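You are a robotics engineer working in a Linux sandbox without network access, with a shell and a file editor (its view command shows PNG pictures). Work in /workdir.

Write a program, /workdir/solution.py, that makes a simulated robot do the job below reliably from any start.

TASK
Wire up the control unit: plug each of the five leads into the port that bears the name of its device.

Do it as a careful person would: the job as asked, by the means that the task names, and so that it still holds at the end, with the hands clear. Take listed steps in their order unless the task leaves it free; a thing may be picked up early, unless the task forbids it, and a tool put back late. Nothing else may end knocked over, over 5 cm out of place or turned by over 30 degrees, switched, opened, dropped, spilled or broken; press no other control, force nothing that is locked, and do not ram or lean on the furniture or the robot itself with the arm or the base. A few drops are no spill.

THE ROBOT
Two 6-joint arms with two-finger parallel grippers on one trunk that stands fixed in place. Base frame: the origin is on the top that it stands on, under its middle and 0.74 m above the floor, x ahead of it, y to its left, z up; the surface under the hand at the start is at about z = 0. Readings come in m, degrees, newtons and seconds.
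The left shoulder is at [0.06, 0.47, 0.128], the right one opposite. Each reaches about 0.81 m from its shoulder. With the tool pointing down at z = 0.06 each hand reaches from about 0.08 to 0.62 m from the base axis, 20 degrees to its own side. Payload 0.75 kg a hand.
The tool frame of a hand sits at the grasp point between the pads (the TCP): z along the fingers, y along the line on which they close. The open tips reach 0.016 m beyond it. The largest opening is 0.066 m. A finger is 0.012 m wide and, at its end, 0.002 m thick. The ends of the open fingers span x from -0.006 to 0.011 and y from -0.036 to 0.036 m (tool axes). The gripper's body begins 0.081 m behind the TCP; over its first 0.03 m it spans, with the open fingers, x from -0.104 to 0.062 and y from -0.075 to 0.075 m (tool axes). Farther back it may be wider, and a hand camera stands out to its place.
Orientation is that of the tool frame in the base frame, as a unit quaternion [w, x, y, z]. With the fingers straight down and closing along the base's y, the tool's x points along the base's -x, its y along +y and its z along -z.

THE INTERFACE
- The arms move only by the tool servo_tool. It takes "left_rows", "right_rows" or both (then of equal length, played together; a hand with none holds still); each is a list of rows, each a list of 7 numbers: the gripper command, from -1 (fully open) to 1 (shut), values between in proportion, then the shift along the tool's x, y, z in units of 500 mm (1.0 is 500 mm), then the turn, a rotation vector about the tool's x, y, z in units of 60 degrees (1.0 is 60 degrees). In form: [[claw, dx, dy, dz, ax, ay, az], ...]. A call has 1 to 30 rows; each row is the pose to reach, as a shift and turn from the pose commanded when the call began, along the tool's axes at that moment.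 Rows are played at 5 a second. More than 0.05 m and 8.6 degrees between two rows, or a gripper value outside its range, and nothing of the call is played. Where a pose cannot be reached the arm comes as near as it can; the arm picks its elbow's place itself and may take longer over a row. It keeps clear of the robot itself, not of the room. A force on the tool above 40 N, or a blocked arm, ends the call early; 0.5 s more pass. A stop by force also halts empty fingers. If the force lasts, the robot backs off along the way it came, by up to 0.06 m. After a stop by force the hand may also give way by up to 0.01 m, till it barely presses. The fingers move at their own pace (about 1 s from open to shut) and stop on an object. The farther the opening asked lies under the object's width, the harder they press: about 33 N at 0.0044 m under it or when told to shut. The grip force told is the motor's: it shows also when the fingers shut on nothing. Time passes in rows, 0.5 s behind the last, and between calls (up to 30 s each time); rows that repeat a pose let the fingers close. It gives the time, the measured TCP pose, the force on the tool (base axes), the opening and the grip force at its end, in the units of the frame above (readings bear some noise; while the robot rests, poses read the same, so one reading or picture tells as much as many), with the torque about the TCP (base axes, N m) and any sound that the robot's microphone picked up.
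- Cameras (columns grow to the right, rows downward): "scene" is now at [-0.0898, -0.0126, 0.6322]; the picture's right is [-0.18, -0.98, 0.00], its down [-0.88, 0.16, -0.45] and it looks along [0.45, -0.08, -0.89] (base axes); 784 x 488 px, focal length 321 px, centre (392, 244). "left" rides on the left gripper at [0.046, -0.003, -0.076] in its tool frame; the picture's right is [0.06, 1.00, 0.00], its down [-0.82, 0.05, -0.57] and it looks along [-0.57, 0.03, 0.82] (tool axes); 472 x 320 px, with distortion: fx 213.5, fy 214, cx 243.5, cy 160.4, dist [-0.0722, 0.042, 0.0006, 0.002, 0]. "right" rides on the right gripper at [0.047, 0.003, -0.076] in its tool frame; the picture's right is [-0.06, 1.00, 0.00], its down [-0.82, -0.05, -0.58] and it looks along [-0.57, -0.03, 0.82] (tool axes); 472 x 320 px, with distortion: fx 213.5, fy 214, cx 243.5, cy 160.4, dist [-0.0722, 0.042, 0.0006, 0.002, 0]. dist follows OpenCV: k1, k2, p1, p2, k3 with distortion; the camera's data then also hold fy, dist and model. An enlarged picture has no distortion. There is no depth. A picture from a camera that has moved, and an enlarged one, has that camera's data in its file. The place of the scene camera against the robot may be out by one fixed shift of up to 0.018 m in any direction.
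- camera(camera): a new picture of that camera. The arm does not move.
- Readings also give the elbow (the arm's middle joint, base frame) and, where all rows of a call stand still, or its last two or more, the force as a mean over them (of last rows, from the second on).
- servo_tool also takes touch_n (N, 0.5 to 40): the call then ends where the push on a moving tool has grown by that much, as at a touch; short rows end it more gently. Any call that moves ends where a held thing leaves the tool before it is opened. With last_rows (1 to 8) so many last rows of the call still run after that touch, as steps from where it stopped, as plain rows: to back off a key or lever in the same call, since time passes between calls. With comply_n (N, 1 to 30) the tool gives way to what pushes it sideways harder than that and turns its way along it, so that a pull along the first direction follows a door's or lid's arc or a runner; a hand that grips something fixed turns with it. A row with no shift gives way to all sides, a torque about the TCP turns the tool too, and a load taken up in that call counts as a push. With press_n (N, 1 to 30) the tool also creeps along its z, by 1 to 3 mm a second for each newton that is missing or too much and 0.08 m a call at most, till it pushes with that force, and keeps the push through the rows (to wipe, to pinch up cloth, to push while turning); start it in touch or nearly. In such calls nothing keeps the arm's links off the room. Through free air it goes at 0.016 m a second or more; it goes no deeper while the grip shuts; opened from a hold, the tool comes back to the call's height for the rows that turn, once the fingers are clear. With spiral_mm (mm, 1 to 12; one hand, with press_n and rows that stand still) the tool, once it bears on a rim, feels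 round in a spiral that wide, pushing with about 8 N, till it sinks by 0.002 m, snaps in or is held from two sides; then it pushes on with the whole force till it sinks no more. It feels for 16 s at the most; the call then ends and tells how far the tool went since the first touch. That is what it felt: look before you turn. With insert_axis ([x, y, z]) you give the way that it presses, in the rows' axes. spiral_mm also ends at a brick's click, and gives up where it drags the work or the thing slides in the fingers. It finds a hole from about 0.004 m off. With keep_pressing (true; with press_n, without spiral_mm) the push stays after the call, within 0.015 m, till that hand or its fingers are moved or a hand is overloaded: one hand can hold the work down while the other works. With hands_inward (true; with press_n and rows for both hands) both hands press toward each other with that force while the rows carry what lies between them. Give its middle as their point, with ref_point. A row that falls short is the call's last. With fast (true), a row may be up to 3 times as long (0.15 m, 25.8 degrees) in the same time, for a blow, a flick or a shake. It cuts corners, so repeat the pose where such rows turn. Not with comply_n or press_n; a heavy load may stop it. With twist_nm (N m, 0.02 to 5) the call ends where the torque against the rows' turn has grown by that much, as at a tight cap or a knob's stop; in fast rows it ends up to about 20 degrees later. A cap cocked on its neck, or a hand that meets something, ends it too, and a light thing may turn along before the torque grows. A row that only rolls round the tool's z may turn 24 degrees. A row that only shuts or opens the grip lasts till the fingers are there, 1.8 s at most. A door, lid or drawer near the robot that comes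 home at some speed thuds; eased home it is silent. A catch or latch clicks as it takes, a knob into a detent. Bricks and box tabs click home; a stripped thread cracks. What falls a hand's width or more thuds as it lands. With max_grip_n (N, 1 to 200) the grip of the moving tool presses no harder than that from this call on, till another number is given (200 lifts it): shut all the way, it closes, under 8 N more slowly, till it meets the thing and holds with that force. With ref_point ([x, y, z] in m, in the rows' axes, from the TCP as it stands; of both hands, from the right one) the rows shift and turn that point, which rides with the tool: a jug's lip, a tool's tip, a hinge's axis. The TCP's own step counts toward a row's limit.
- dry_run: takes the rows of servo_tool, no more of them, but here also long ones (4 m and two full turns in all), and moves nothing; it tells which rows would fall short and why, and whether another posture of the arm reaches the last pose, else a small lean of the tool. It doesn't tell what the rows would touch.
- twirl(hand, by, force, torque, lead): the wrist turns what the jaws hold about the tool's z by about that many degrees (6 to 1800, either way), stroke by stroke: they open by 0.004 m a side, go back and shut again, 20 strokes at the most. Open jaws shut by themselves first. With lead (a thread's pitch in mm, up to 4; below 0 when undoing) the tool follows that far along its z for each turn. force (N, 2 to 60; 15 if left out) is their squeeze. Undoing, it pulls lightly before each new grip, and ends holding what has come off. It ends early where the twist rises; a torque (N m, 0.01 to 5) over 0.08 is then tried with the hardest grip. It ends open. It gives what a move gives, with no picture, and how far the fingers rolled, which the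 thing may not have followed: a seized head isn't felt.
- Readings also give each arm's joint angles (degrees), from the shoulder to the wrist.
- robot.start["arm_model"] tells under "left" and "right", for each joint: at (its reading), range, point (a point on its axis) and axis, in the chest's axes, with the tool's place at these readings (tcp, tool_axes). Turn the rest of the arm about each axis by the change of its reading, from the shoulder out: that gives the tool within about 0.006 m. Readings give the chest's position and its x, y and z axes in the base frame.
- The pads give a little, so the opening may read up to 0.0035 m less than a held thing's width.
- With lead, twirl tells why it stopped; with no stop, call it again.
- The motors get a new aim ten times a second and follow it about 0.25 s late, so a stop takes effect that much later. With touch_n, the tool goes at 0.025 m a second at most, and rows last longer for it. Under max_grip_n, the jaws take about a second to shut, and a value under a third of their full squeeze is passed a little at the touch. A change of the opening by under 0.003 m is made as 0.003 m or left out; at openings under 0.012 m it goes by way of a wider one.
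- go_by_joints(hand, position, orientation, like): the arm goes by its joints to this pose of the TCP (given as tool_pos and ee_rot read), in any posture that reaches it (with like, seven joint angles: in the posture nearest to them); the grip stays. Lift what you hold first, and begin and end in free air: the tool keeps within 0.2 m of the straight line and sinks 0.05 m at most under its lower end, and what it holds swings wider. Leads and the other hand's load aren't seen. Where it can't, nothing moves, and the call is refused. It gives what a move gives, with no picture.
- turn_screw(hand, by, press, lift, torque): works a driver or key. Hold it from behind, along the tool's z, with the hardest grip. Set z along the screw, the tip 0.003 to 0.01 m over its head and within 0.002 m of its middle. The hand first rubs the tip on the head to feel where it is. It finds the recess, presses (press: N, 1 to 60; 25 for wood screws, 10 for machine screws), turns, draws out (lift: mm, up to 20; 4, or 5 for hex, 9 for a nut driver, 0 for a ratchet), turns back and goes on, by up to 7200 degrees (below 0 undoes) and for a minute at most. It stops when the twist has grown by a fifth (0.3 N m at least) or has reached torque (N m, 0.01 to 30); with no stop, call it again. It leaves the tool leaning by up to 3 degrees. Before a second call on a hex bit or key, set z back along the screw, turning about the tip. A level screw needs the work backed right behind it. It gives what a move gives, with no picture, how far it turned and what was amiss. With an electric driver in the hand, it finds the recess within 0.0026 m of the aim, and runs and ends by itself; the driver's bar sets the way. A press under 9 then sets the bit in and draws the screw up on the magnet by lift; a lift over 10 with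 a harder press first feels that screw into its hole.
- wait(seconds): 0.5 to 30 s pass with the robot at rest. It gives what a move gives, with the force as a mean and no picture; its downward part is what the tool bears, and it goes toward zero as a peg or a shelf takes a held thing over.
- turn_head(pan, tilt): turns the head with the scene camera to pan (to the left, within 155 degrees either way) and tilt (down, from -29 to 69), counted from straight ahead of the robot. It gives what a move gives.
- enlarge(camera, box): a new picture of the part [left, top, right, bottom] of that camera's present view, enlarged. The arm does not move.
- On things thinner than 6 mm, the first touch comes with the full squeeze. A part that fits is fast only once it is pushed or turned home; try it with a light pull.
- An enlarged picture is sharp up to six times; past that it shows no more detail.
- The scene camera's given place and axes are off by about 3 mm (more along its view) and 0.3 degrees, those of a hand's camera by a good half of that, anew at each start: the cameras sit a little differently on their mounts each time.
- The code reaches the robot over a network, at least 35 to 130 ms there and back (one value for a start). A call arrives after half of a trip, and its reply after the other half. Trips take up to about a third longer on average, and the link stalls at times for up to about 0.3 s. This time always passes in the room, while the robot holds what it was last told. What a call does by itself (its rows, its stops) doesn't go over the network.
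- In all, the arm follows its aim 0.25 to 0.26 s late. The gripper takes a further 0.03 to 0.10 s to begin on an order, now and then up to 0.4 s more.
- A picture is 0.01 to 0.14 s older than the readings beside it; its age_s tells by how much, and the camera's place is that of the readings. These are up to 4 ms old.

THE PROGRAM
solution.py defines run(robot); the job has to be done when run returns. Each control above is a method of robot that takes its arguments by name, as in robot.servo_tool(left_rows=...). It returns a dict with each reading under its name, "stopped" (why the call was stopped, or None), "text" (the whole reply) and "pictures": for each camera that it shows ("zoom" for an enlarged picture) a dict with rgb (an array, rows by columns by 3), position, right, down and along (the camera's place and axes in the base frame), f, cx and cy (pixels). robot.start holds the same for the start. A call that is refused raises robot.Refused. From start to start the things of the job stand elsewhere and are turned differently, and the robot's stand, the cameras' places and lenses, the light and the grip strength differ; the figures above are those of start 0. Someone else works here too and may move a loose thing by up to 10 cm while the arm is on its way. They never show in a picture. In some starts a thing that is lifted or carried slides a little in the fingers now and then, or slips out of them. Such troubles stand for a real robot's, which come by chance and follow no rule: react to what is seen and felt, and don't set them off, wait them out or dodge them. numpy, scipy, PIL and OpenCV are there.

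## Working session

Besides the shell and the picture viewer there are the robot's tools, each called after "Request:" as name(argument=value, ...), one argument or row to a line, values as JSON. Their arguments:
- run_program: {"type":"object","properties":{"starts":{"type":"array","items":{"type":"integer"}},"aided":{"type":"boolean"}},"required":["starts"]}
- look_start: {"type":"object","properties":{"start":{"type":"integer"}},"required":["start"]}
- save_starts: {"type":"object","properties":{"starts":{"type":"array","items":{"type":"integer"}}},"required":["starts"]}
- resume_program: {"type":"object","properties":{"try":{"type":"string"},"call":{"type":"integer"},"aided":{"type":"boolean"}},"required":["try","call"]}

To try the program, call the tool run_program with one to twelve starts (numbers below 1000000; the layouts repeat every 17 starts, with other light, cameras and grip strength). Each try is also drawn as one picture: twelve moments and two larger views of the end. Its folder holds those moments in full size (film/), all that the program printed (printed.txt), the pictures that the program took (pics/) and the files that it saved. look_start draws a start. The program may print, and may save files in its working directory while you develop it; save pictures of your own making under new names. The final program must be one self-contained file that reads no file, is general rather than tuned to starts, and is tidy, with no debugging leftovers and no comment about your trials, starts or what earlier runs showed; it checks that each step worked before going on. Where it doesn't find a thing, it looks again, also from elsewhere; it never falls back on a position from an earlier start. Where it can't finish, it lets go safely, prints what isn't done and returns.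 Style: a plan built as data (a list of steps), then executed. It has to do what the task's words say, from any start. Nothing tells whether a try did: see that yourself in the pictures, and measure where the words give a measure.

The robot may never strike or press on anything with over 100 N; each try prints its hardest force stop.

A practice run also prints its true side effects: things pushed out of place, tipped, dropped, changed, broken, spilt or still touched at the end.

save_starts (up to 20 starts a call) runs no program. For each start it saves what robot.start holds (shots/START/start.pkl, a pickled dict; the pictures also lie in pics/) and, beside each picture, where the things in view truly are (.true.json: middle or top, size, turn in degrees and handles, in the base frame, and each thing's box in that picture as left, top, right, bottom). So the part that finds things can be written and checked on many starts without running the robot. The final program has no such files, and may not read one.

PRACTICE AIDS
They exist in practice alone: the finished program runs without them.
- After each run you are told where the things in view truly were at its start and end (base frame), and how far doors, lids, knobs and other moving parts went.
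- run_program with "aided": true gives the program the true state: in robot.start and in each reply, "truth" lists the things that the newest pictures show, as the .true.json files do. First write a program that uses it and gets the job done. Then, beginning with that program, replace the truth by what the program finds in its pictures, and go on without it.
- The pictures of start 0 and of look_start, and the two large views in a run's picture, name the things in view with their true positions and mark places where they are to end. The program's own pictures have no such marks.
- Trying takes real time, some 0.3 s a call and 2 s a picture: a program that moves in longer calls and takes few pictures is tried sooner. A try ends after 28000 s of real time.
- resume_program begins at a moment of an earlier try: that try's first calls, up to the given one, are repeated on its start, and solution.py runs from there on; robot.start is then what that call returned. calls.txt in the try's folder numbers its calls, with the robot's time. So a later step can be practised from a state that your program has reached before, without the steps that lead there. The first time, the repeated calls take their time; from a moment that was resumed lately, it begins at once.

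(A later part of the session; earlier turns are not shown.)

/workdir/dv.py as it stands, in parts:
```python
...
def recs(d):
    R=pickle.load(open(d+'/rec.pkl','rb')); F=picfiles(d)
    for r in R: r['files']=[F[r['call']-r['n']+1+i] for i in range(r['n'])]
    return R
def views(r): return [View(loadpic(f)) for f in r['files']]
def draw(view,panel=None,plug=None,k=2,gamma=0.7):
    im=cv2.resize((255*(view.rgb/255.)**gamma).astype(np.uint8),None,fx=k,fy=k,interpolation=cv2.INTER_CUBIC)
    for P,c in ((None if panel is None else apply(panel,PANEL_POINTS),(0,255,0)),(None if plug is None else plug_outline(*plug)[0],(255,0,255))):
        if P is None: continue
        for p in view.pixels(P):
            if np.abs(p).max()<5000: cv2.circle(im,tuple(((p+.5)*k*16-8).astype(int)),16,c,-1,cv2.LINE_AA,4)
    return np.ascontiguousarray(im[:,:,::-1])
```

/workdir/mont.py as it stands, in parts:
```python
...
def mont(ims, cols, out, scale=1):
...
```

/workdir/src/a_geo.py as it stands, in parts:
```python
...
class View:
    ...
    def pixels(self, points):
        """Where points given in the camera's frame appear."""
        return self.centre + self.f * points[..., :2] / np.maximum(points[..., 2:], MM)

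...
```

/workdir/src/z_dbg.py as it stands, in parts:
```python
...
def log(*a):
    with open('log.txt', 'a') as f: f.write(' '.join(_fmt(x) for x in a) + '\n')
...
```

```bash
cd /workdir && cat runs/010_start0/log.txt | cut -c1-190 | head -120; cat dev.py mont.py pics.py
```

```text
unit [423.9 21.8 50.0] 12.12 [1.00 1.00 1.00 1.00 1.00]
calib [-21.7 -4.6 -0.6 -0.9 -0.7 1.9] [1.00 1.00 1.00 0.54 0.14]
===== white 21.70
plug [388.4 -156.5 9.3] 7.72 [0.10 0.16 0.23] 0.75
arm right 0.15 0.00
near (([-4.2 -13.8 0.3] [0.28 0.33 0.41] 0.80))
 down [3.2 12.7 64.2 -0.4 0.5 1.3] 0.73 z 4.93
 down [-3.0 1.2 14.2 -0.0 0.0 0.9] 0.61 z 11.04
 down [-2.5 -3.2 10.4 -0.1 0.3 0.4] 0.62 z 8.62
 at [-0.7 -2.1 -1.4 -0.4 0.1 -0.3] [-6.6 -6.7 9.7]
 shut 17.50 33.30
 search [0.3 -1.2 5.6 -0.2 4.1] 0.61 hand err [0.2 14.9 2.4 0.5 -1.7 2.4]
  tip [-5.4 11.3 21.5] dir [-1.41 -0.52] cam [-1.4 -38.0 90.3] [-2.9 0.5] 0.98 ring 1.00 F [0.00 -0.60 1.00] 
  tip [1.7 -0.1 10.5] dir [1.43 -0.31] cam [-1.4 -38.0 91.8] [-3.0 2.5] 0.90 ring 0.96 F [1.6 2.1 0.0] 
  tip [-3.2 -0.9 5.8] dir [-1.5 -0.6] cam [-1.5 -38.1 90.6] [-3.1 0.7] 0.93 ring 0.79 F [-0.9 -1.7 -0.2] 
  tip [1.3 0.5 10.5] dir [-0.16 0.12] cam [-1.6 -37.9 90.6] [-3.3 0.7] 0.89 ring 0.96 F [-1.30 -1.30 0.80] 
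  tip [0.8 1.2 6.0] dir [0.12 0.62] cam [-1.5 -38.0 90.6] [-3.2 0.7] 0.85 ring 0.86 F [0.1 1.0 1.6] 
  tip [0.2 0.7 1.7] dir [0.06 0.71] cam [-1.5 -38.0 90.6] [-3.1 0.7] 0.86 ring 0.75 F [-1.0 0.2 2.6] 
  tip [-0.06 0.61 -0.26] dir [0.08 0.66] cam [-1.5 -38.0 90.6] [-3.1 0.7] 0.92 ring 0.74 F [0.5 1.0 2.0] 
  F 4
  tip [-1.1 0.2 -2.0] dir [0.13 0.39] cam [-1.6 -38.0 90.6] [-3.3 0.7] 0.84 ring 0.81 F [-1.3 -1.1 5.8] 
  F 4
  tip [-1.3 0.2 -2.2] dir [0.11 0.34] cam [-1.6 -37.9 90.6] [-3.2 0.7] 0.84 ring 0.79 F [-5.7 -6.5 10.3] 
  F 7
  tip [-1.4 -0.1 -6.2] dir [-0.00 0.24] cam [-1.5 -37.4 90.6] [-3.1 0.7] 0.77 ring 0.79 F [0.1 0.3 7.7] 
  F 7
  tip [-1.2 -0.1 -7.5] dir [0.19 0.08] cam [-1.5 -37.9 90.6] [-3.2 0.7] 0.78 ring 0.67 F [-2.5 -1.4 10.3] 
  F 7
  tip [-1.2 -0.1 -7.6] dir [0.21 0.07] cam [-1.5 -37.9 90.6] [-3.2 0.7] 0.70 ring 0.68 F [-4.3 -2.3 11.0] 
   ! 52 servo_tool (heard: snap) None
  F 10
  tip [-1.3 0.0 -11.3] dir [-0.05 0.49] cam [-1.3 -37.5 90.6] [-2.6 0.7] 0.69 ring 0.63 F [1.7 0.4 10.6] snap
  F 10
  tip [-1.2 0.2 -12.0] dir [0.10 0.61] cam [-1.1 -37.5 90.6] [-2.3 0.7] 0.67 ring 0.61 F [-2.6 -3.3 15.3] snap
  tip [-2.3 -0.2 -12.2] dir [-3.2 -0.3] cam [-1.5 -37.6 89.4] [-3.2 -2.6] 0.77 ring 0.63 F [1.20 0.50 0.50] snap
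 back [3.2 5.3 -1.4]
 back [2.5 4.9 -2.0]
 back [0.6 0.7 -3.2]
 back [0.1 0.3 -2.5]
===== yellow 69.90
plug [309.6 -94.5 9.2] 16.90 [0.02 -0.08 -0.86] 0.84
arm right 0.11 -5.00
near (([-2.3 -15.0 -0.3] [0.15 0.04 -0.86] 0.81))
 down [3.7 12.9 63.7 -0.4 0.1 2.2] 0.90 z 4.02
 down [-1.3 -1.2 17.0 0.0 0.4 0.9] 0.67 z 9.42
 down [-3.4 -1.4 7.8 0.0 0.0 -0.2] 0.86 z 9.16
 at [-1.7 -0.8 -1.9 -0.1 0.0 0.0] [-0.9 -0.6 2.3]
 shut 17.50 33.00
 search [1.9 -1.1 4.3 -1.6 -1.0] 0.68 hand err [0.8 14.8 1.7 0.3 -1.5 2.4]
  tip [-2.2 12.8 20.3] dir [3.2 -1.1] cam [-1.6 -39.7 93.8] [-3.0 5.2] 0.86 ring 1.00 F [-0.60 -0.60 -0.20] snap
  tip [3.0 -2.2 7.1] dir [-0.31 -0.05] cam [-1.6 -39.7 93.8] [-3.2 5.1] 0.92 ring 0.89 F [0.8 2.3 -1.4] snap
  tip [-3.2 0.6 6.5] dir [-5.8 0.3] cam [-1.6 -39.9 90.7] [-3.2 -0.4] 1.00 ring 0.79 F [2.4 2.3 -1.3] snap
  tip [-1.8 1.2 7.4] dir [-0.20 -0.22] cam [-1.8 -39.8 90.7] [-3.5 -0.4] 0.92 ring 0.84 F [2.0 2.6 0.3] snap
  tip [-0.8 2.8 8.3] dir [0.28 0.22] cam [-1.7 -39.9 90.7] [-3.4 -0.4] 0.91 ring 0.86 F [-0.50 1.40 1.20] snap
  tip [0.3 -0.6 2.9] dir [0.15 0.10] cam [-1.7 -39.8 90.7] [-3.5 -0.4] 0.91 ring 0.81 F [-0.30 0.50 1.30] snap
  tip [0.44 -0.64 0.56] dir [0.16 0.53] cam [-1.5 -39.9 90.7] [-3.1 -0.4] 0.90 ring 0.79 F [0.1 0.9 1.8] 
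  F 4
  tip [0.84 -0.76 -0.23] dir [0.33 0.28] cam [-1.7 -39.9 90.7] [-3.2 -0.4] 0.94 ring 0.79 F [-0.7 -0.6 6.2] 
  F 7
  tip [0.86 -0.48 -0.21] dir [0.62 0.38] cam [-1.4 -39.9 90.7] [-2.9 -0.4] 0.90 ring 0.77 F [0.0 -0.6 12.1] 
  tip [0.58 -0.33 -0.55] dir [-1.45 0.47] cam [-1.6 -40.0 89.5] [-3.2 -2.5] 1.00 ring 0.79 F [-1.5 -0.8 2.5] 
 back [2.2 4.6 -1.8]
 back [2.5 5.1 -1.9]
 back [0.2 0.5 -3.2]
 back [0.7 0.3 -3.0]
===== orange 114.70
plug [280.0 44.8 9.3] 10.68 [0.17 -0.37 -0.81] 0.84
arm left 0.00 0.00
near (([-4.5 1.3 -0.5] [0.14 -0.43 -0.95] 0.86))
 down [4.2 0.5 58.2 0.5 0.3 2.6] 0.92 z 8.28
 down [0.4 0.8 21.0 0.2 0.1 -0.4] 0.92 z 9.74
 down [0.3 0.1 8.9 0.1 0.1 0.1] 0.91 z 9.65
 at [-0.26 0.21 -1.15 0.04 -0.18 -0.18] [-1.1 0.0 4.6]
 shut 17.50 32.90
 search [-0.4 0.3 0.1 0.2 1.8] 0.59 hand err [6.4 0.1 0.9 -2.0 -0.0 1.5]
  tip [3.8 0.3 20.5] dir [-0.07 0.05] cam [3.6 -35.9 95.4] [4.1 4.0] 0.92 ring 0.65 F [0.50 1.10 1.20] 
  tip [2.5 1.0 15.3] dir [0.18 -0.07] cam [3.6 -35.9 95.5] [4.0 4.1] 0.92 ring 0.81 F [0.1 0.0 2.1] 
  tip [-1.3 0.1 9.3] dir [-0.45 -0.30] cam [3.5 -35.9 94.9] [3.9 3.3] 0.92 ring 0.67 F [0.7 0.1 1.6] 
  tip [-0.2 -0.1 3.9] dir [-0.23 0.04] cam [3.5 -35.9 94.9] [3.8 3.2] 0.91 ring 0.61 F [-0.3 1.8 1.2] 
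  tip [-0.02 -1.03 1.44] dir [-0.18 -0.06] cam [3.5 -35.9 94.9] [3.9 3.2] 0.92 ring 0.63 F [-0.5 0.0 1.9] 
  F 4
  tip [-0.5 0.4 -2.4] dir [-0.26 0.17] cam [3.5 -35.9 94.9] [3.9 3.2] 0.83 ring 0.70 F [1.2 -1.5 4.0] 
  F 4
  tip [-0.2 0.2 -2.9] dir [-0.02 0.03] cam [3.5 -35.9 94.9] [3.9 3.2] 0.83 ring 0.67 F [1.2 1.5 6.9] 
  F 7
  tip [0.0 0.1 -5.9] dir [0.16 -0.07] cam [3.7 -35.9 94.9] [4.1 3.2] 0.77 ring 0.63 F [1.7 -2.7 8.0] 
  F 7
  tip [0.0 0.0 -6.6] dir [0.45 -0.29] cam [3.5 -35.8 94.9] [3.8 3.2] 0.73 ring 0.72 F [0.9 -2.5 11.8] 
  F 10
  tip [0.1 0.1 -7.5] dir [0.73 -0.27] cam [3.6 -35.8 94.9] [3.9 3.2] 0.80 ring 0.56 F [1.3 -2.4 14.6] 
  F 13
  tip [0.1 0.0 -7.8] dir [1.19 -0.68] cam [3.5 -35.8 94.9] [3.6 3.2] 0.85 ring 0.56 F [-0.1 -1.0 17.7] 
  F 16
  tip [0.1 -0.2 -8.0] dir [1.5 -1.6] cam [3.2 -35.8 94.9] [3.1 3.2] 0.83 ring 0.56 F [1.2 -4.1 22.1] 
  F 19
  tip [0.1 -0.3 -8.1] dir [1.8 -1.9] cam [3.1 -35.8 94.9] [2.9 3.2] 0.81 ring 0.61 F [0.8 -2.0 23.3] 
  F 22
  tip [-0.0 -0.2 -8.3] dir [1.8 -1.9] cam [3.2 -35.2 94.9] [3.0 3.2] 0.76 ring 0.49 F [1.7 -3.8 26.4] 
  F 25
  tip [-0.1 -0.2 -8.4] dir [2.1 -1.9] cam [3.1 -35.1 94.8] [2.9 3.2] 0.74 ring 0.53 F [0.8 -0.2 30.6] 
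  tip [-4.3 -0.7 -8.4] dir [-3.3 -2.4] cam [2.9 -35.3 90.6] [2.6 -2.3] 0.97 ring 0.51 F [-0.1 1.4 2.9] 
 back [4.4 -4.7 -1.1]
 back [1.0 -0.8 -3.4]
 back [1.0 -1.1 -2.9]
 back [0.7 -1.3 -2.4]
===== blue 163.40
plug [263.1 104.2 9.3] 17.88 [-0.88 -0.42 0.21] 0.81
arm left 0.00 0.00
near (([-4.0 2.0 -0.0] [-0.89 -0.41 0.28] 0.86))
 down [3.1 -2.0 55.3 0.4 0.4 2.2] 0.92 z 11.53
 down [0.5 0.8 23.2 0.1 0.3 0.2] 0.89 z 11.43
 down [-1.2 0.5 11.0 -0.1 -0.3 0.4] 0.90 z 10.00
 at [-1.7 -0.9 -1.1 -0.1 -0.1 -0.4] [-2.0 0.1 5.6]
 shut 17.50 32.90
 search [2.0 0.2 1.1 0.5 4.1] 0.67 hand err [6.1 -0.3 0.8 -2.0 -0.2 1.4]
  tip [2.3 0.4 19.5] dir [-1.9 -0.8] cam [3.5 -38.2 93.7] [3.6 2.0] 0.97 ring 1.00 F [-0.40 -0.60 0.60] 
  tip [-2.0 -0.6 14.2] dir [-2.1 -0.4] cam [3.5 -38.1 92.1] [3.6 0.0] 0.94 ring 1.00 F [0.8 -0.8 1.7] 
  tip [1.1 -0.4 9.8] dir [0.79 -0.02] cam [3.5 -38.1 92.7] [3.5 0.7] 0.97 ring 0.95 F [0.40 -0.60 1.00] 
  tip [0.1 1.0 5.0] dir [0.53 0.31] cam [3.4 -38.0 92.7] [3.5 0.7] 0.92 ring 0.82 F [-1.2 2.5 1.5] 
  tip [0.04 1.02 1.01] dir [0.35 0.65] cam [3.4 -38.1 92.7] [3.5 0.7] 0.92 ring 0.81 F [-1.4 3.2 0.4] 
import json, cv2, numpy as np, glob, pickle
from lib0 import *
def loadpic(f):
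    c=json.load(open(f.replace('.png','.json')))
    for k in('position','right','down','along','dist'):
        if k in c: c[k]=np.array(c[k],float)
    c['rgb']=cv2.imread(f)[:,:,::-1].copy(); return c
def proj(c,P):
    d=np.asarray(P,float)-c['position']; z=d@c['along']; x=d@c['right']/z; y=d@c['down']/z
    if 'dist' in c:
        k1,k2,p1,p2,k3=c['dist']; r=x*x+y*y; g=1+k1*r+k2*r*r+k3*r**3
        x,y=x*g+2*p1*x*y+p2*(r+2*x*x), y*g+p1*(r+2*y*y)+2*p2*x*y
    return np.stack([c['cx']+c['f']*x,c['cy']+c.get('fy',c['f'])*y],-1)
def rect(c,o,a,b,ra,rb,res):
    A,B=np.meshgrid(np.arange(ra[0],ra[1],res),np.arange(rb[0],rb[1],res))
    uv=proj(c,o+A[...,None]*a+B[...,None]*b).astype(np.float32)-0.5
    return cv2.remap(c['rgb'],uv[...,0],uv[...,1],cv2.INTER_CUBIC)
def grid(im,ra,rb,res,step=0.01):
    im=np.ascontiguousarray(im); o=im.copy()
    for a in np.arange(np.ceil(ra[0]/step)*step,ra[1],step):
        x=int(round((a-ra[0])/res)); cv2.line(o,(x,0),(x,im.shape[0]),(0,255,255),1); cv2.putText(im,'%d'%round(a*1000),(x+1,10),0,0.33,(255,255,0))
    for a in np.arange(np.ceil(rb[0]/step)*step,rb[1],step):
        x=int(round((a-rb[0])/res)); cv2.line(o,(0,x),(im.shape[1],x),(0,255,255),1); cv2.putText(im,'%d'%round(a*1000),(0,x-1),0,0.33,(255,255,0))
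    return cv2.addWeighted(im,0.75,o,0.25,0)
def save(f,im): cv2.imwrite(f,im[:,:,::-1] if im.ndim==3 else im)
def draw(view,panel=None,plug=None,k=2):
    import vis
    im=cv2.resize((255*(view.rgb/255.)**0.75).astype(np.uint8),None,fx=k,fy=k,interpolation=cv2.INTER_CUBIC)
    if panel is not None:
        for p in view.pixels(vis.apply(panel,vis.EDGE_POINTS)):
            if np.abs(p).max()<5000: cv2.circle(im,tuple(((p+.5)*k*16-8).astype(int)),14,(0,255,0),-1,cv2.LINE_AA,4)
    if plug is not None:
        for p in view.pixels(vis.plug_outline(*plug)[0]):
            if np.abs(p).max()<5000: cv2.circle(im,tuple(((p+.5)*k*16-8).astype(int)),16,(255,0,255),-1,cv2.LINE_AA,4)
    return np.ascontiguousarray(im[:,:,::-1])
import sys, cv2, numpy as np
def mont(ims, cols, out, scale=1):
    h=max(i.shape[0] for i in ims); w=max(i.shape[1] for i in ims)
    rows=(len(ims)+cols-1)//cols
    M=np.zeros((rows*h,cols*w,3),np.uint8)
    for k,i in enumerate(ims):
        if i.ndim==2: i=cv2.cvtColor(i,cv2.COLOR_GRAY2BGR)
        M[k//cols*h:k//cols*h+i.shape[0],k%cols*w:k%cols*w+i.shape[1]]=i
    if scale!=1: M=cv2.resize(M,None,fx=scale,fy=scale,interpolation=cv2.INTER_CUBIC if scale>1 else cv2.INTER_AREA)
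    cv2.imwrite(out,M)
if __name__=='__main__':
    out=sys.argv[1]; cols=int(sys.argv[2]); scale=float(sys.argv[3])
    mont([cv2.imread(f) for f in sys.argv[4:]],cols,out,scale)
import glob,cv2,sys
from mont import mont
d=sys.argv[1]; lo=int(sys.argv[2]) if len(sys.argv)>2 else 1; hi=int(sys.argv[3]) if len(sys.argv)>3 else 10**6
a=[];b=[]
for f in sorted(glob.glob(d+'/pics/*.png')):
    n=f.split('/')[-1]
    if not lo<=int(n.split('_')[0])<=hi: continue
    im=cv2.imread(f); cv2.putText(im,n,(5,15),0,0.5,(0,255,0)); (a if im.shape[1]<500 else b).append(im)
if a: mont(a,3,'/workdir/view/a.png')
if b: mont(b,2,'/workdir/view/b.png')
print(len(a),len(b))
```

View /workdir/start0/pics/000_scene.png

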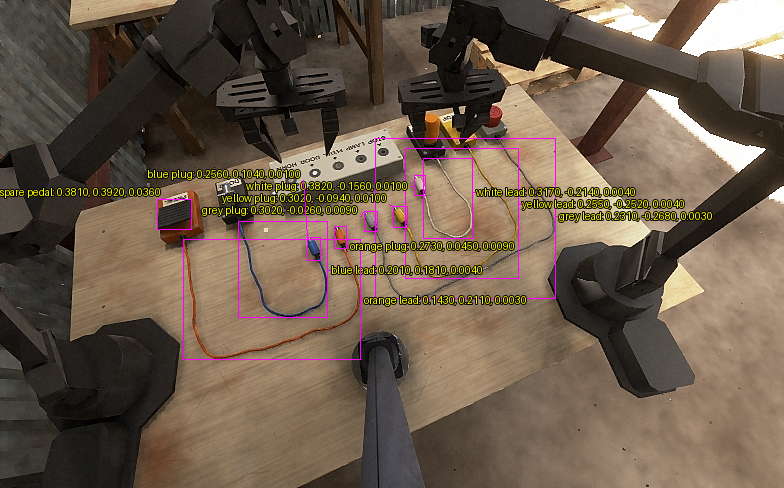

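```bash
cd /workdir && cat > t11.py <<'E'
from dv import *
ims=[]
for d in ('runs/010_start0','runs/010_start23'):
    R=recs(d); done=set()
    for r in R:
        if r['n']==2 and r['name'] not in done:
            done.add(r['name']); v=views(r)
            ims.append(draw(v[1],None,(r['tip'],r['axis']),k=1))
            if len(ims)==1: cv2.imwrite('view/b.png',np.hstack([draw(v[0],r['seen'],(r['tip'],r['axis']),k=2),draw(v[1],None,None,k=2)]))
mont(ims,3,'view/a.png',1.2)
E
python3 t11.py
```

```text
(no output)
```

View /workdir/view/b.png

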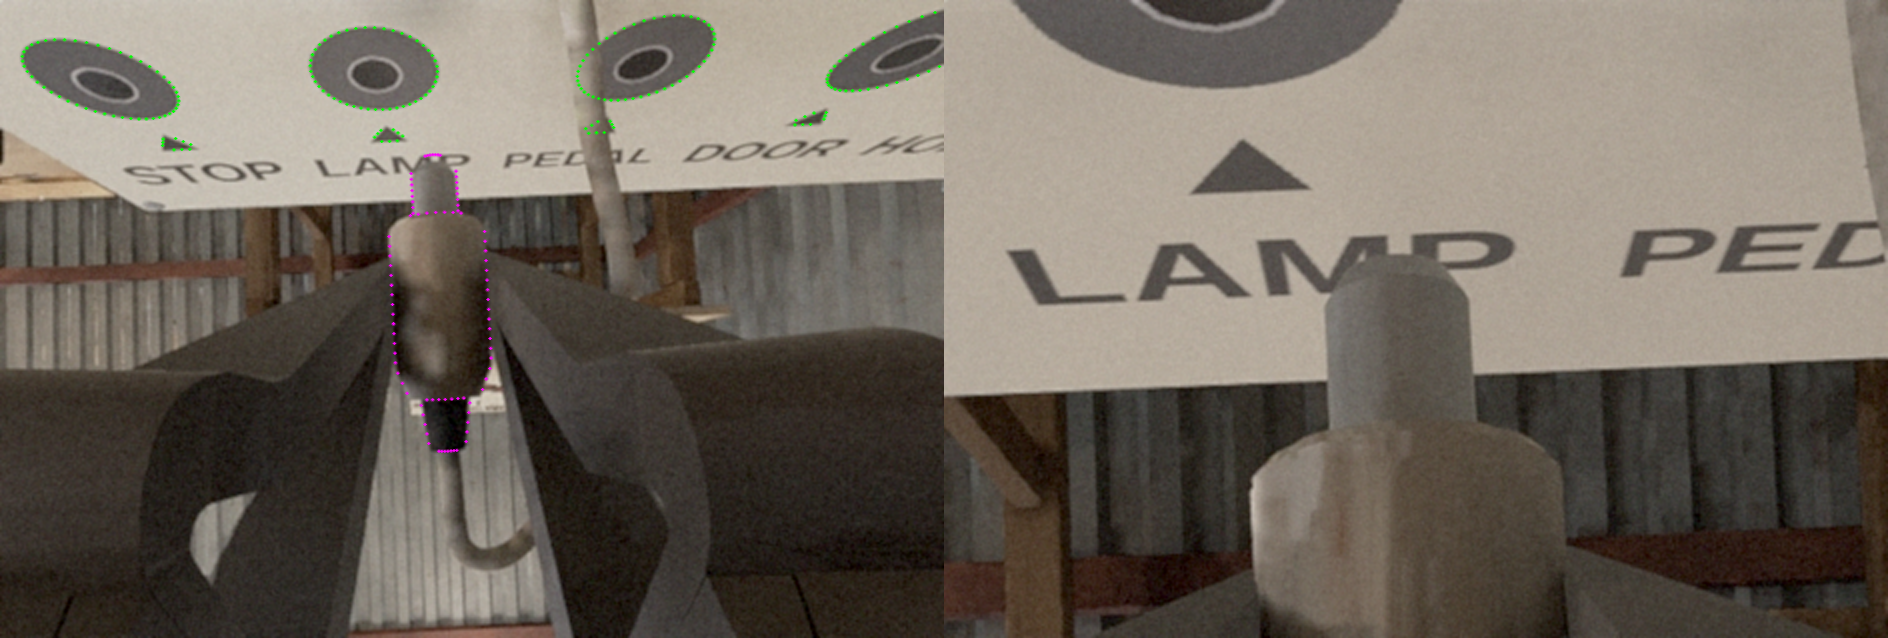

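View /workdir/view/a.png

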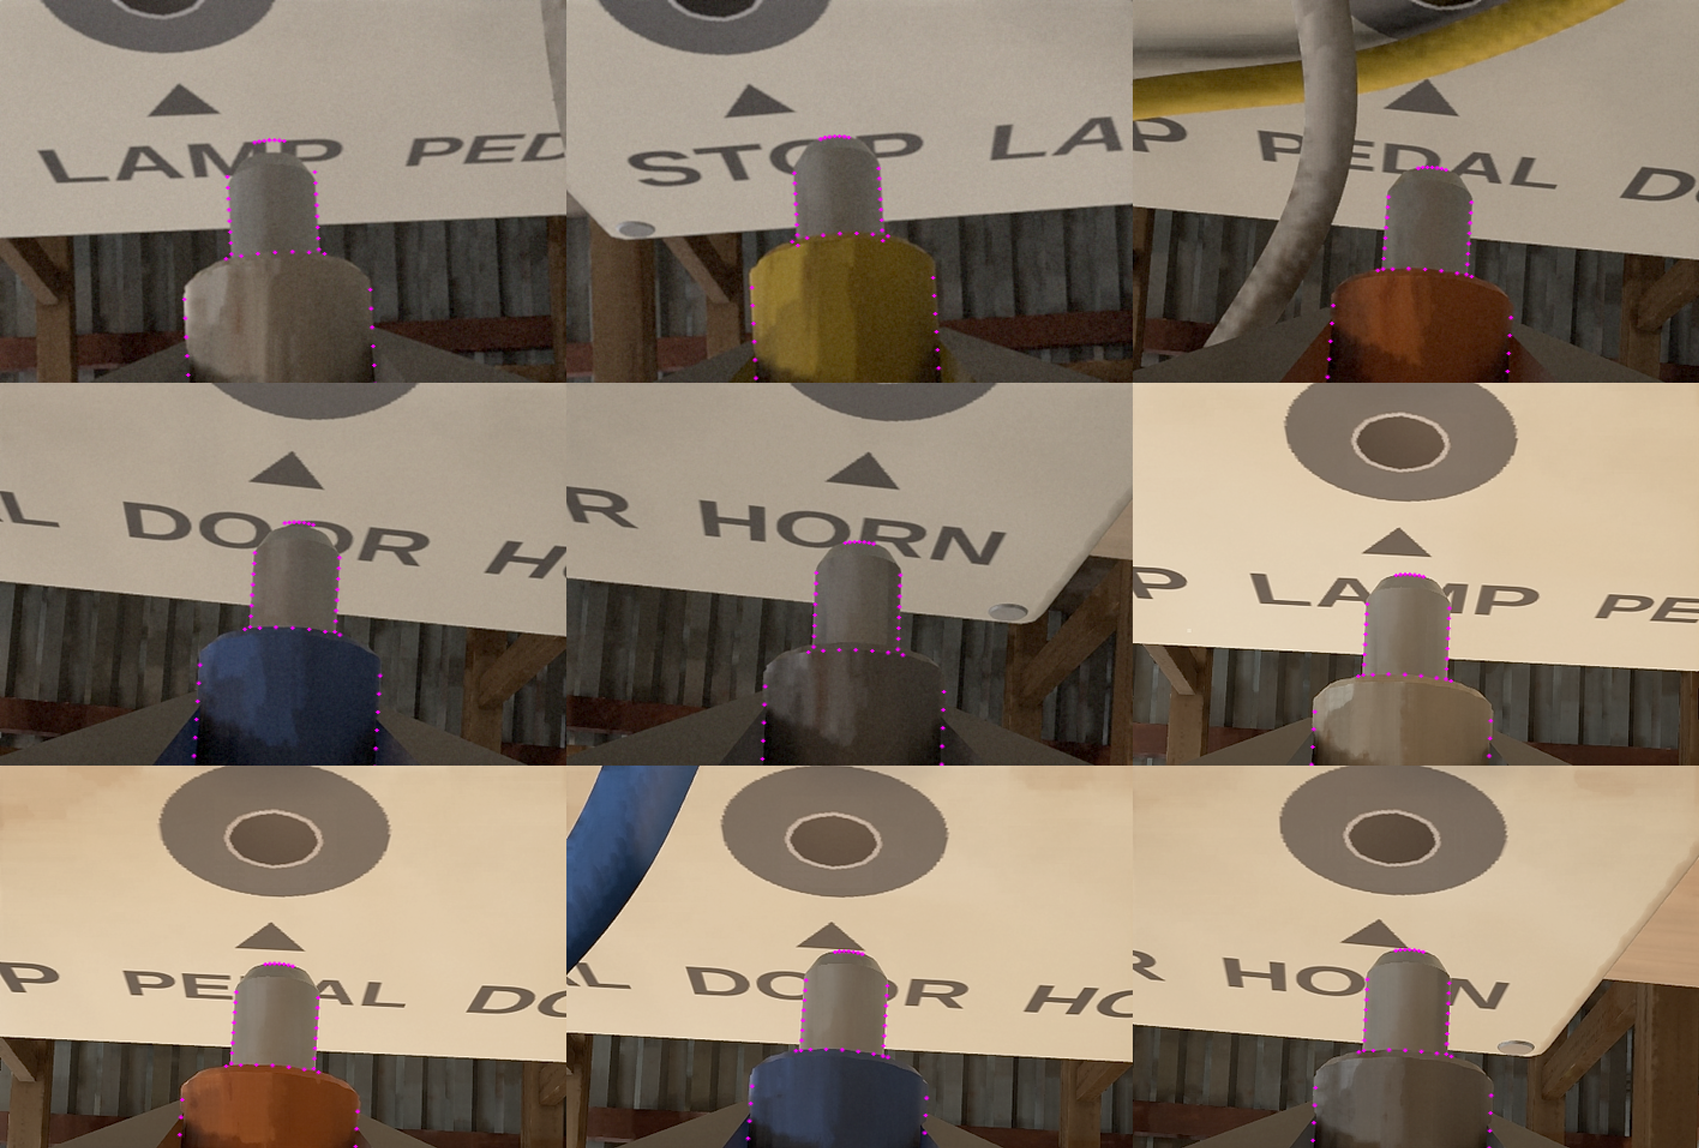

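```bash
cd /workdir && cat > t11.py <<'E'
from dv import *
ims=[]
for d,nm in (('runs/010_start23','orange'),('runs/010_start23','white'),('runs/010_start19','yellow'),('runs/010_start33','grey')):
    R=[r for r in recs(d) if r['name']==nm and r['n']==2]
    if not R: continue
    r=R[0]; v=views(r)
    print(v[1].f,v[0].f)
    c=v[1].pixels(r['tip']-0.009*r['axis']).astype(int)
    im=draw(v[1],None,None,k=4,gamma=0.8)
    ims.append(im[max(0,4*c[1]-380):4*c[1]+320,max(0,4*c[0]-400):4*c[0]+400])
mont(ims,2,'view/a.png',1)
E
python3 t11.py
```

```text
749.5 230.7
749.5 230.7
748.0 230.5
```

View /workdir/view/a.png

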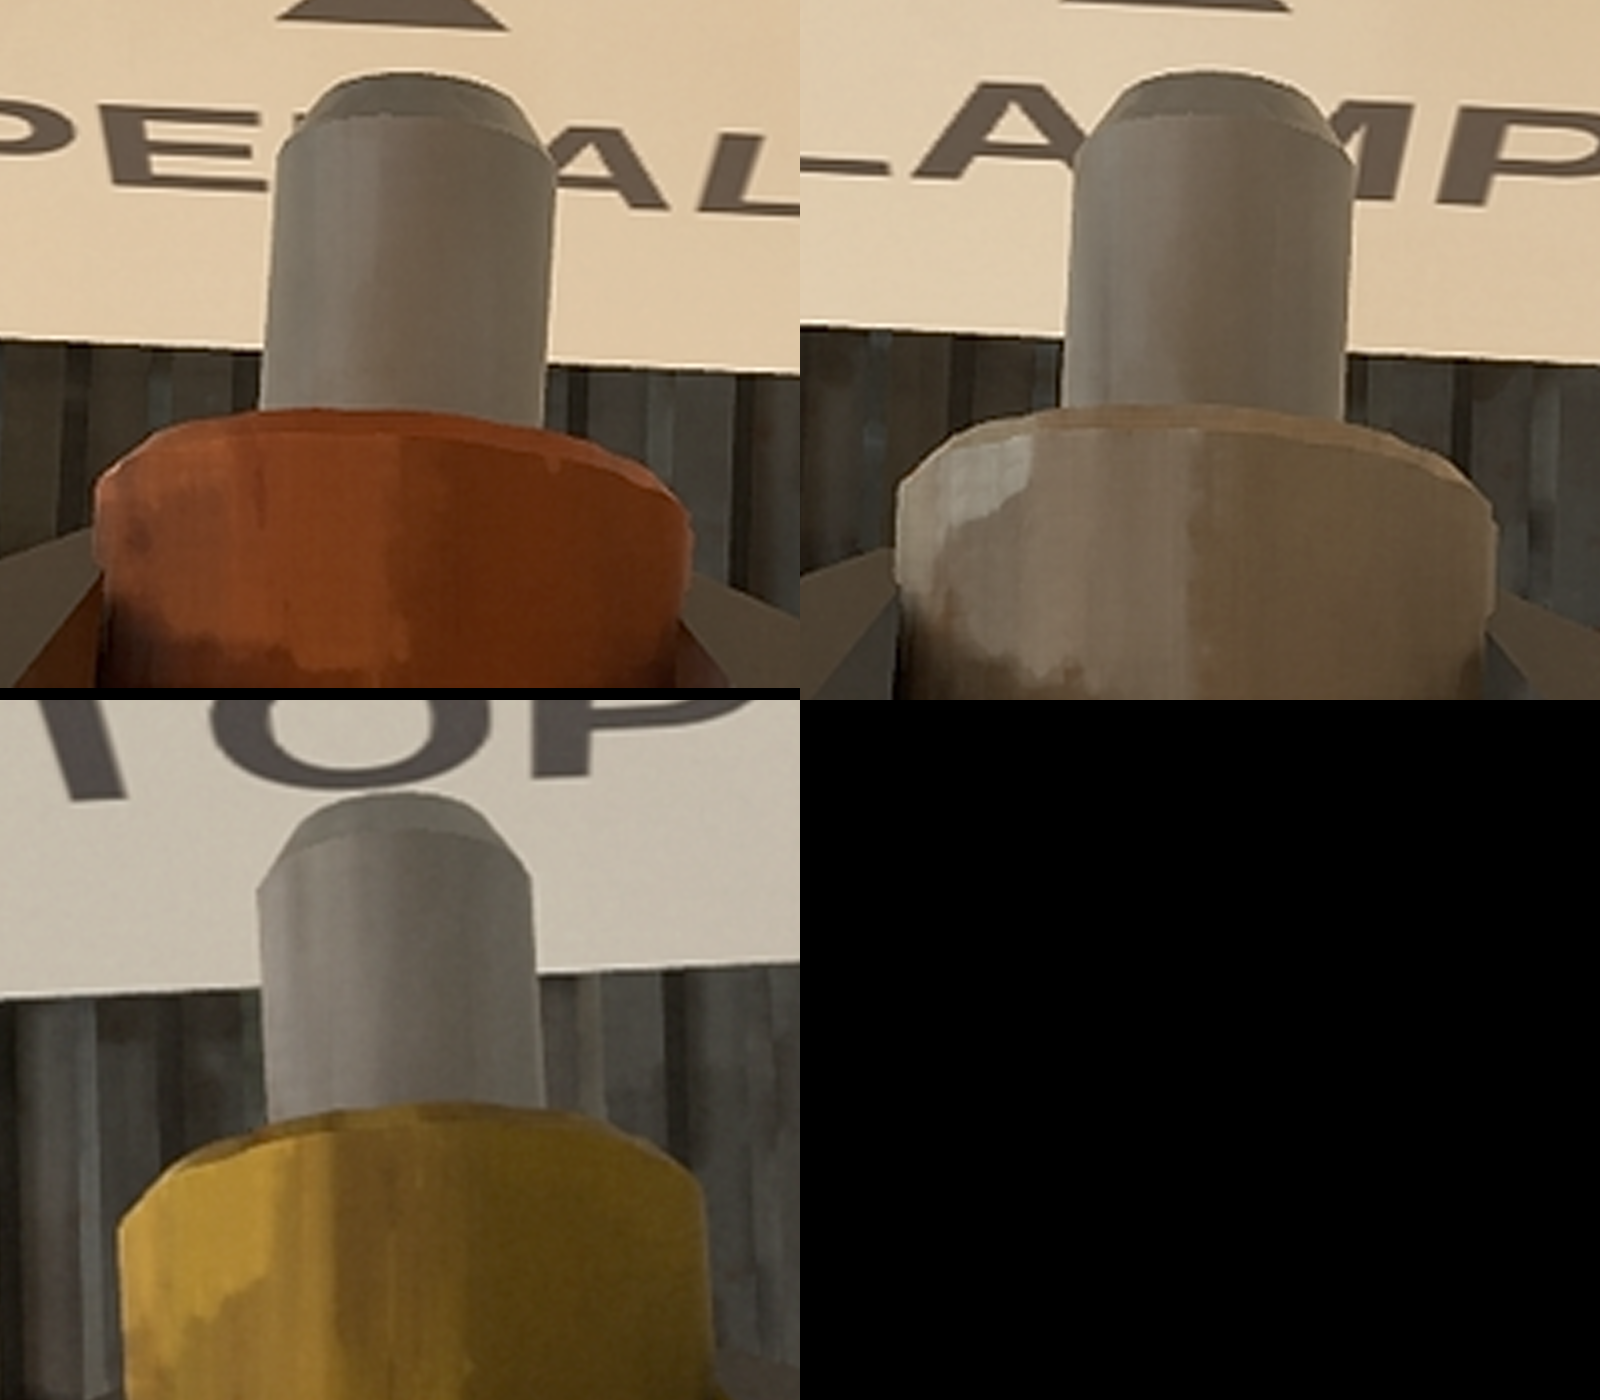

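```bash
cd /workdir && cat > t12.py <<'E'
import re,sys
for d in sys.argv[1:]:
    L=open(d+'/log.txt').read().split('=====')[1:]
    for blk in L:
        lines=blk.split('\n'); print(d[-7:],lines[0],[l for l in lines if l.startswith('arm')])
        F=None; out=[]
        for l in lines:
            if l.startswith('  F '): F=l.split()[1]
            elif 'snap' in l and '!' in l: out.append('SNAP')
            elif l.startswith('  tip') and F:
                a=[[float(x) for x in g.split()] for g in re.findall(r'\[([^\]]*)\]',l)]
                out.append(f'{F}/{a[4][2]:.0f}N({a[4][0]:.0f},{a[4][1]:.0f}) z{a[0][2]:.1f} xy{a[0][0]:.1f},{a[0][1]:.1f} d{a[1][0]:.1f},{a[1][1]:.1f}'); F=None
        print('   '+' | '.join(out))
E
python3 t12.py runs/010_start0 runs/010_start19 runs/010_start23 runs/010_start33
```

```text
_start0  white 21.70 ['arm right 0.15 0.00']
   4/6N(-1,-1) z-2.0 xy-1.1,0.2 d0.1,0.4 | 4/10N(-6,-6) z-2.2 xy-1.3,0.2 d0.1,0.3 | 7/8N(0,0) z-6.2 xy-1.4,-0.1 d-0.0,0.2 | 7/10N(-2,-1) z-7.5 xy-1.2,-0.1 d0.2,0.1 | 7/11N(-4,-2) z-7.6 xy-1.2,-0.1 d0.2,0.1 | SNAP | 10/11N(2,0) z-11.3 xy-1.3,0.0 d-0.1,0.5 | 10/15N(-3,-3) z-12.0 xy-1.2,0.2 d0.1,0.6
_start0  yellow 69.90 ['arm right 0.11 -5.00']
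   4/6N(-1,-1) z-0.2 xy0.8,-0.8 d0.3,0.3 | 7/12N(0,-1) z-0.2 xy0.9,-0.5 d0.6,0.4
_start0  orange 114.70 ['arm left 0.00 0.00']
   4/4N(1,-2) z-2.4 xy-0.5,0.4 d-0.3,0.2 | 4/7N(1,2) z-2.9 xy-0.2,0.2 d-0.0,0.0 | 7/8N(2,-3) z-5.9 xy0.0,0.1 d0.2,-0.1 | 7/12N(1,-2) z-6.6 xy0.0,0.0 d0.5,-0.3 | 10/15N(1,-2) z-7.5 xy0.1,0.1 d0.7,-0.3 | 13/18N(-0,-1) z-7.8 xy0.1,0.0 d1.2,-0.7 | 16/22N(1,-4) z-8.0 xy0.1,-0.2 d1.5,-1.6 | 19/23N(1,-2) z-8.1 xy0.1,-0.3 d1.8,-1.9 | 22/26N(2,-4) z-8.3 xy-0.0,-0.2 d1.8,-1.9 | 25/31N(1,-0) z-8.4 xy-0.1,-0.2 d2.1,-1.9
_start0  blue 163.40 ['arm left 0.00 0.00']
   4/5N(-2,2) z-0.8 xy-1.4,-0.8 d-0.1,0.2 | 7/12N(-4,1) z-2.8 xy-1.4,-0.2 d-0.0,0.9 | 7/5N(-1,1) z-5.7 xy-1.8,-0.4 d-0.5,0.5 | 7/10N(-4,1) z-7.2 xy-1.6,-0.3 d-0.6,1.2 | 7/11N(-5,4) z-7.4 xy-1.6,-0.0 d-0.7,1.9 | 10/12N(-2,2) z-9.8 xy-1.6,0.1 d-0.8,2.2 | SNAP | 10/12N(-4,4) z-11.6 xy-1.7,0.1 d-0.9,2.3 | 10/16N(-6,5) z-11.8 xy-1.6,-0.1 d-0.8,2.0
_start0  grey 213.40 ['arm left 0.26 0.00']
   4/2N(0,-1) z-1.6 xy-0.1,0.1 d0.0,0.1 | 4/5N(0,0) z-2.5 xy-0.2,0.3 d0.0,0.2 | 7/7N(0,0) z-3.9 xy0.1,0.0 d0.0,0.1 | 7/8N(-0,-0) z-5.0 xy0.2,-0.2 d0.0,-0.1 | 10/12N(-1,-1) z-5.9 xy0.2,-0.3 d0.0,-0.3 | 13/17N(-1,-2) z-7.0 xy0.2,-0.3 d-0.1,-0.3 | 16/19N(-2,1) z-7.7 xy0.2,-0.2 d-0.0,-0.1 | 19/21N(-0,-0) z-7.7 xy0.2,-0.3 d-0.0,-0.2 | SNAP | 22/22N(2,-4) z-11.6 xy0.0,-0.2 d-0.2,-0.1 | 22/27N(-1,-2) z-11.9 xy-0.0,-0.3 d-0.1,-0.2
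start19  white 20.70 ['arm right 0.02 0.00']
   4/-1N(-2,-3) z1.1 xy-2.4,0.8 d-0.6,0.8 | 7/3N(-2,-4) z-0.2 xy-3.5,0.8 d-1.1,0.2 | 7/3N(-3,-5) z-0.2 xy-3.4,0.7 d-1.7,0.1
start19  yellow 63.00 ['arm right 0.00 0.00']
   4/-0N(2,3) z-0.4 xy-1.0,-0.9 d1.8,-0.1 | 4/2N(1,2) z-0.6 xy-1.3,-0.9 d1.7,0.0 | 7/2N(-1,-1) z-1.7 xy-2.5,-0.8 d1.4,0.2 | 10/6N(2,-0) z-2.0 xy-3.1,-0.6 d1.4,0.4 | 13/8N(3,2) z-2.3 xy-3.1,-0.5 d1.2,0.4 | 16/8N(4,4) z-3.6 xy-3.2,-0.1 d0.9,0.9 | 16/8N(4,4) z-5.6 xy-3.2,0.2 d0.5,1.4 | 16/9N(2,3) z-6.2 xy-3.1,0.0 d0.6,1.2 | 19/13N(1,1) z-7.3 xy-2.9,0.1 d0.3,1.4 | 22/18N(0,1) z-7.4 xy-2.9,0.1 d0.3,1.5 | 25/19N(-0,2) z-8.1 xy-2.8,0.3 d0.1,2.1
start19  orange 110.80 ['arm left 0.05 0.00']
   4/6N(-1,2) z-2.8 xy-0.4,-0.1 d0.5,-0.8 | 4/6N(-1,4) z-6.0 xy-0.1,-0.1 d0.4,-0.6 | 4/10N(-5,6) z-6.9 xy0.0,-0.2 d0.5,-0.2 | 7/12N(-5,6) z-8.0 xy0.0,-0.1 d0.5,0.3 | SNAP | 10/15N(-4,5) z-12.1 xy-0.1,0.2 d0.5,0.8 | 10/18N(-9,9) z-12.1 xy-0.1,-0.0 d0.3,0.6
start19  blue 159.60 ['arm left 0.00 0.00']
   4/4N(-5,4) z-1.7 xy-0.3,-0.1 d-0.5,0.8 | 4/5N(-5,5) z-2.1 xy-0.5,-0.2 d-0.6,1.3 | 7/10N(-7,7) z-2.2 xy-0.6,-0.3 d-0.7,1.8 | 10/16N(-10,9) z-2.3 xy-0.7,-0.2 d-0.9,2.3 | 13/13N(-4,4) z-7.2 xy-0.8,0.1 d-1.4,2.9 | 13/16N(-9,6) z-7.2 xy-0.5,0.0 d-1.5,2.9 | 16/19N(-6,5) z-7.2 xy-0.1,0.2 d-1.5,3.4 | 19/22N(-4,5) z-7.8 xy0.1,-0.1 d-1.8,2.7 | 22/25N(-6,6) z-8.0 xy0.0,-0.3 d-2.0,2.5 | 25/28N(-4,4) z-8.3 xy0.1,-0.3 d-2.2,2.6
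start19  grey 209.80 []
   
start23  white 21.20 ['arm left 0.01 0.00']
   4/2N(-1,-0) z-1.7 xy-0.7,0.4 d-0.2,-0.4 | 7/6N(1,0) z-2.1 xy-0.5,0.3 d-0.3,-0.5 | 10/7N(6,-5) z-5.5 xy0.3,0.3 d-0.5,-0.8 | 10/9N(3,-4) z-5.8 xy0.4,0.2 d-0.5,-1.1 | 13/14N(0,-2) z-7.0 xy0.3,-0.2 d-0.6,-2.0 | 13/14N(1,-3) z-7.3 xy0.3,-0.4 d-0.8,-2.4 | 16/18N(3,-4) z-7.8 xy0.3,-0.1 d-0.8,-1.9 | 19/20N(0,0) z-7.9 xy0.3,0.0 d-0.8,-1.7 | SNAP | 22/23N(-0,-4) z-11.4 xy-0.1,-0.1 d-1.1,-1.6 | 22/24N(2,-3) z-11.4 xy-0.1,-0.1 d-1.1,-1.6
start23  yellow 72.60 ['arm right 0.12 0.00']
   
start23  orange 93.60 ['arm left 0.00 0.00']
   4/6N(-1,-1) z-2.6 xy0.2,0.4 d-0.3,0.2 | 4/6N(-1,1) z-3.8 xy0.3,0.0 d-0.2,-0.1 | 7/8N(2,-1) z-6.0 xy0.4,-0.0 d-0.2,-0.1 | 7/10N(2,-1) z-6.8 xy0.4,-0.1 d-0.1,-0.1 | 10/14N(-1,0) z-7.6 xy0.4,-0.0 d0.1,0.3 | 13/15N(1,-1) z-10.7 xy0.3,-0.0 d0.1,0.1 | 13/15N(2,-1) z-12.0 xy0.2,-0.1 d0.1,-0.1 | 13/17N(-0,1) z-12.0 xy0.2,-0.2 d0.1,-0.2 | 16/19N(2,-1) z-12.0 xy0.3,-0.1 d0.3,-0.1 | 19/22N(-1,-1) z-12.0 xy0.3,-0.2 d0.4,-0.2 | 22/25N(-1,-0) z-12.0 xy0.3,-0.2 d0.4,-0.2 | 25/26N(0,0) z-12.0 xy0.3,-0.2 d0.4,-0.2
start23  blue 146.30 ['arm left 0.27 0.00']
   4/5N(-0,1) z-2.1 xy-0.5,0.2 d0.1,-0.4 | 7/8N(4,-3) z-4.7 xy0.2,-0.0 d0.2,-0.5 | 7/9N(0,-0) z-5.8 xy0.2,-0.0 d0.1,-0.5 | 10/13N(0,-2) z-6.9 xy0.2,-0.0 d0.2,-0.6 | 13/14N(1,-2) z-7.7 xy0.1,-0.2 d0.3,-0.7 | 16/16N(0,-1) z-8.6 xy0.2,-0.2 d0.3,-1.0 | SNAP | 19/16N(7,-6) z-11.2 xy-0.0,-0.3 d0.2,-1.4 | 19/19N(3,-3) z-11.3 xy-0.0,-0.3 d0.2,-1.3
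start23  grey 197.60 ['arm left 0.11 5.00']
   4/5N(1,-4) z-1.4 xy-0.8,0.4 d0.7,-0.9 | 4/5N(1,-2) z-2.2 xy-0.3,0.1 d1.0,-1.0 | 7/8N(4,-1) z-4.0 xy0.0,0.2 d1.0,-0.9 | 7/8N(5,-4) z-6.2 xy-0.0,0.1 d0.8,-1.0 | 7/10N(2,-1) z-6.8 xy0.1,0.1 d0.9,-0.9 | 10/12N(2,-1) z-7.4 xy0.2,0.1 d0.9,-0.9 | SNAP | 13/15N(2,-3) z-10.5 xy0.0,0.1 d0.5,-0.7 | 13/16N(-1,-1) z-11.5 xy0.1,0.1 d0.6,-0.7
start33  white 22.10 ['arm right 0.58 0.00']
   
start33  yellow 44.50 ['arm right 0.11 -5.00']
   4/3N(-1,-3) z-2.2 xy-0.1,-0.6 d-0.0,-0.7 | 4/6N(-3,-2) z-2.9 xy0.0,-0.2 d0.0,-0.7 | 7/7N(1,-1) z-5.2 xy0.2,0.1 d0.0,0.1 | 7/10N(-4,-4) z-6.1 xy0.2,0.1 d-0.1,0.1 | 10/13N(-4,-5) z-6.8 xy0.2,0.2 d-0.1,0.3 | 13/16N(-4,-3) z-7.3 xy0.3,0.1 d-0.1,0.3 | 16/17N(-3,-3) z-7.6 xy0.3,0.1 d-0.1,0.5 | 19/20N(-3,-3) z-8.0 xy0.2,0.1 d-0.1,0.7 | 22/23N(-1,-2) z-8.4 xy0.2,0.2 d-0.1,1.2 | SNAP | 25/19N(3,1) z-11.8 xy-0.3,0.2 d-0.5,1.4 | 25/26N(-2,-1) z-11.8 xy-0.3,0.2 d-0.5,1.4
start33  orange 99.50 ['arm right 0.00 0.00']
   4/5N(-0,-4) z-3.0 xy0.3,-0.3 d-0.5,-0.5 | 4/5N(-0,-0) z-3.7 xy0.5,-0.3 d-0.7,-0.5 | 7/7N(1,0) z-6.2 xy0.6,-0.2 d-1.0,-0.3 | 7/8N(1,1) z-6.5 xy0.6,-0.2 d-1.0,-0.1 | 10/12N(-0,-0) z-7.6 xy0.5,-0.2 d-1.2,-0.1 | 13/18N(-1,-1) z-8.5 xy0.5,-0.1 d-1.3,-0.1 | 16/19N(-2,-2) z-8.5 xy0.4,0.1 d-1.3,0.2 | 19/23N(-3,-3) z-8.6 xy0.4,-0.1 d-1.4,0.1 | SNAP | 22/22N(0,-0) z-12.0 xy-0.2,0.2 d-1.9,0.4 | 22/27N(-4,-3) z-12.2 xy-0.5,0.2 d-2.0,0.2
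start33  blue 155.20 ['arm right 0.13 5.00']
   4/4N(-2,-4) z-2.4 xy-0.3,-0.6 d-0.1,-0.9 | 4/5N(-2,-2) z-2.9 xy-0.1,-0.3 d-0.2,-0.6 | 7/8N(-0,-2) z-5.1 xy0.3,0.0 d-0.4,-0.1 | 7/8N(-3,-5) z-6.3 xy0.3,0.2 d-0.5,0.2 | 7/8N(-1,-1) z-5.6 xy0.3,0.2 d-0.4,0.3 | 10/12N(-0,0) z-6.2 xy0.2,0.3 d-0.5,0.5 | 13/16N(-2,0) z-7.2 xy0.2,0.4 d-0.5,0.7 | 16/19N(-4,-5) z-7.7 xy0.1,0.4 d-0.7,0.6 | 19/24N(-2,1) z-7.7 xy0.2,0.4 d-0.7,0.5 | 22/22N(1,2) z-9.3 xy0.0,0.4 d-0.8,0.8 | 22/22N(0,0) z-9.3 xy-0.0,0.3 d-0.8,0.7 | SNAP | 25/26N(1,3) z-11.8 xy-0.3,0.1 d-1.1,0.5 | 25/27N(-3,-3) z-11.8 xy-0.3,0.2 d-1.1,0.6
start33  grey 212.80 ['arm right 2.20 15.00']
   
```

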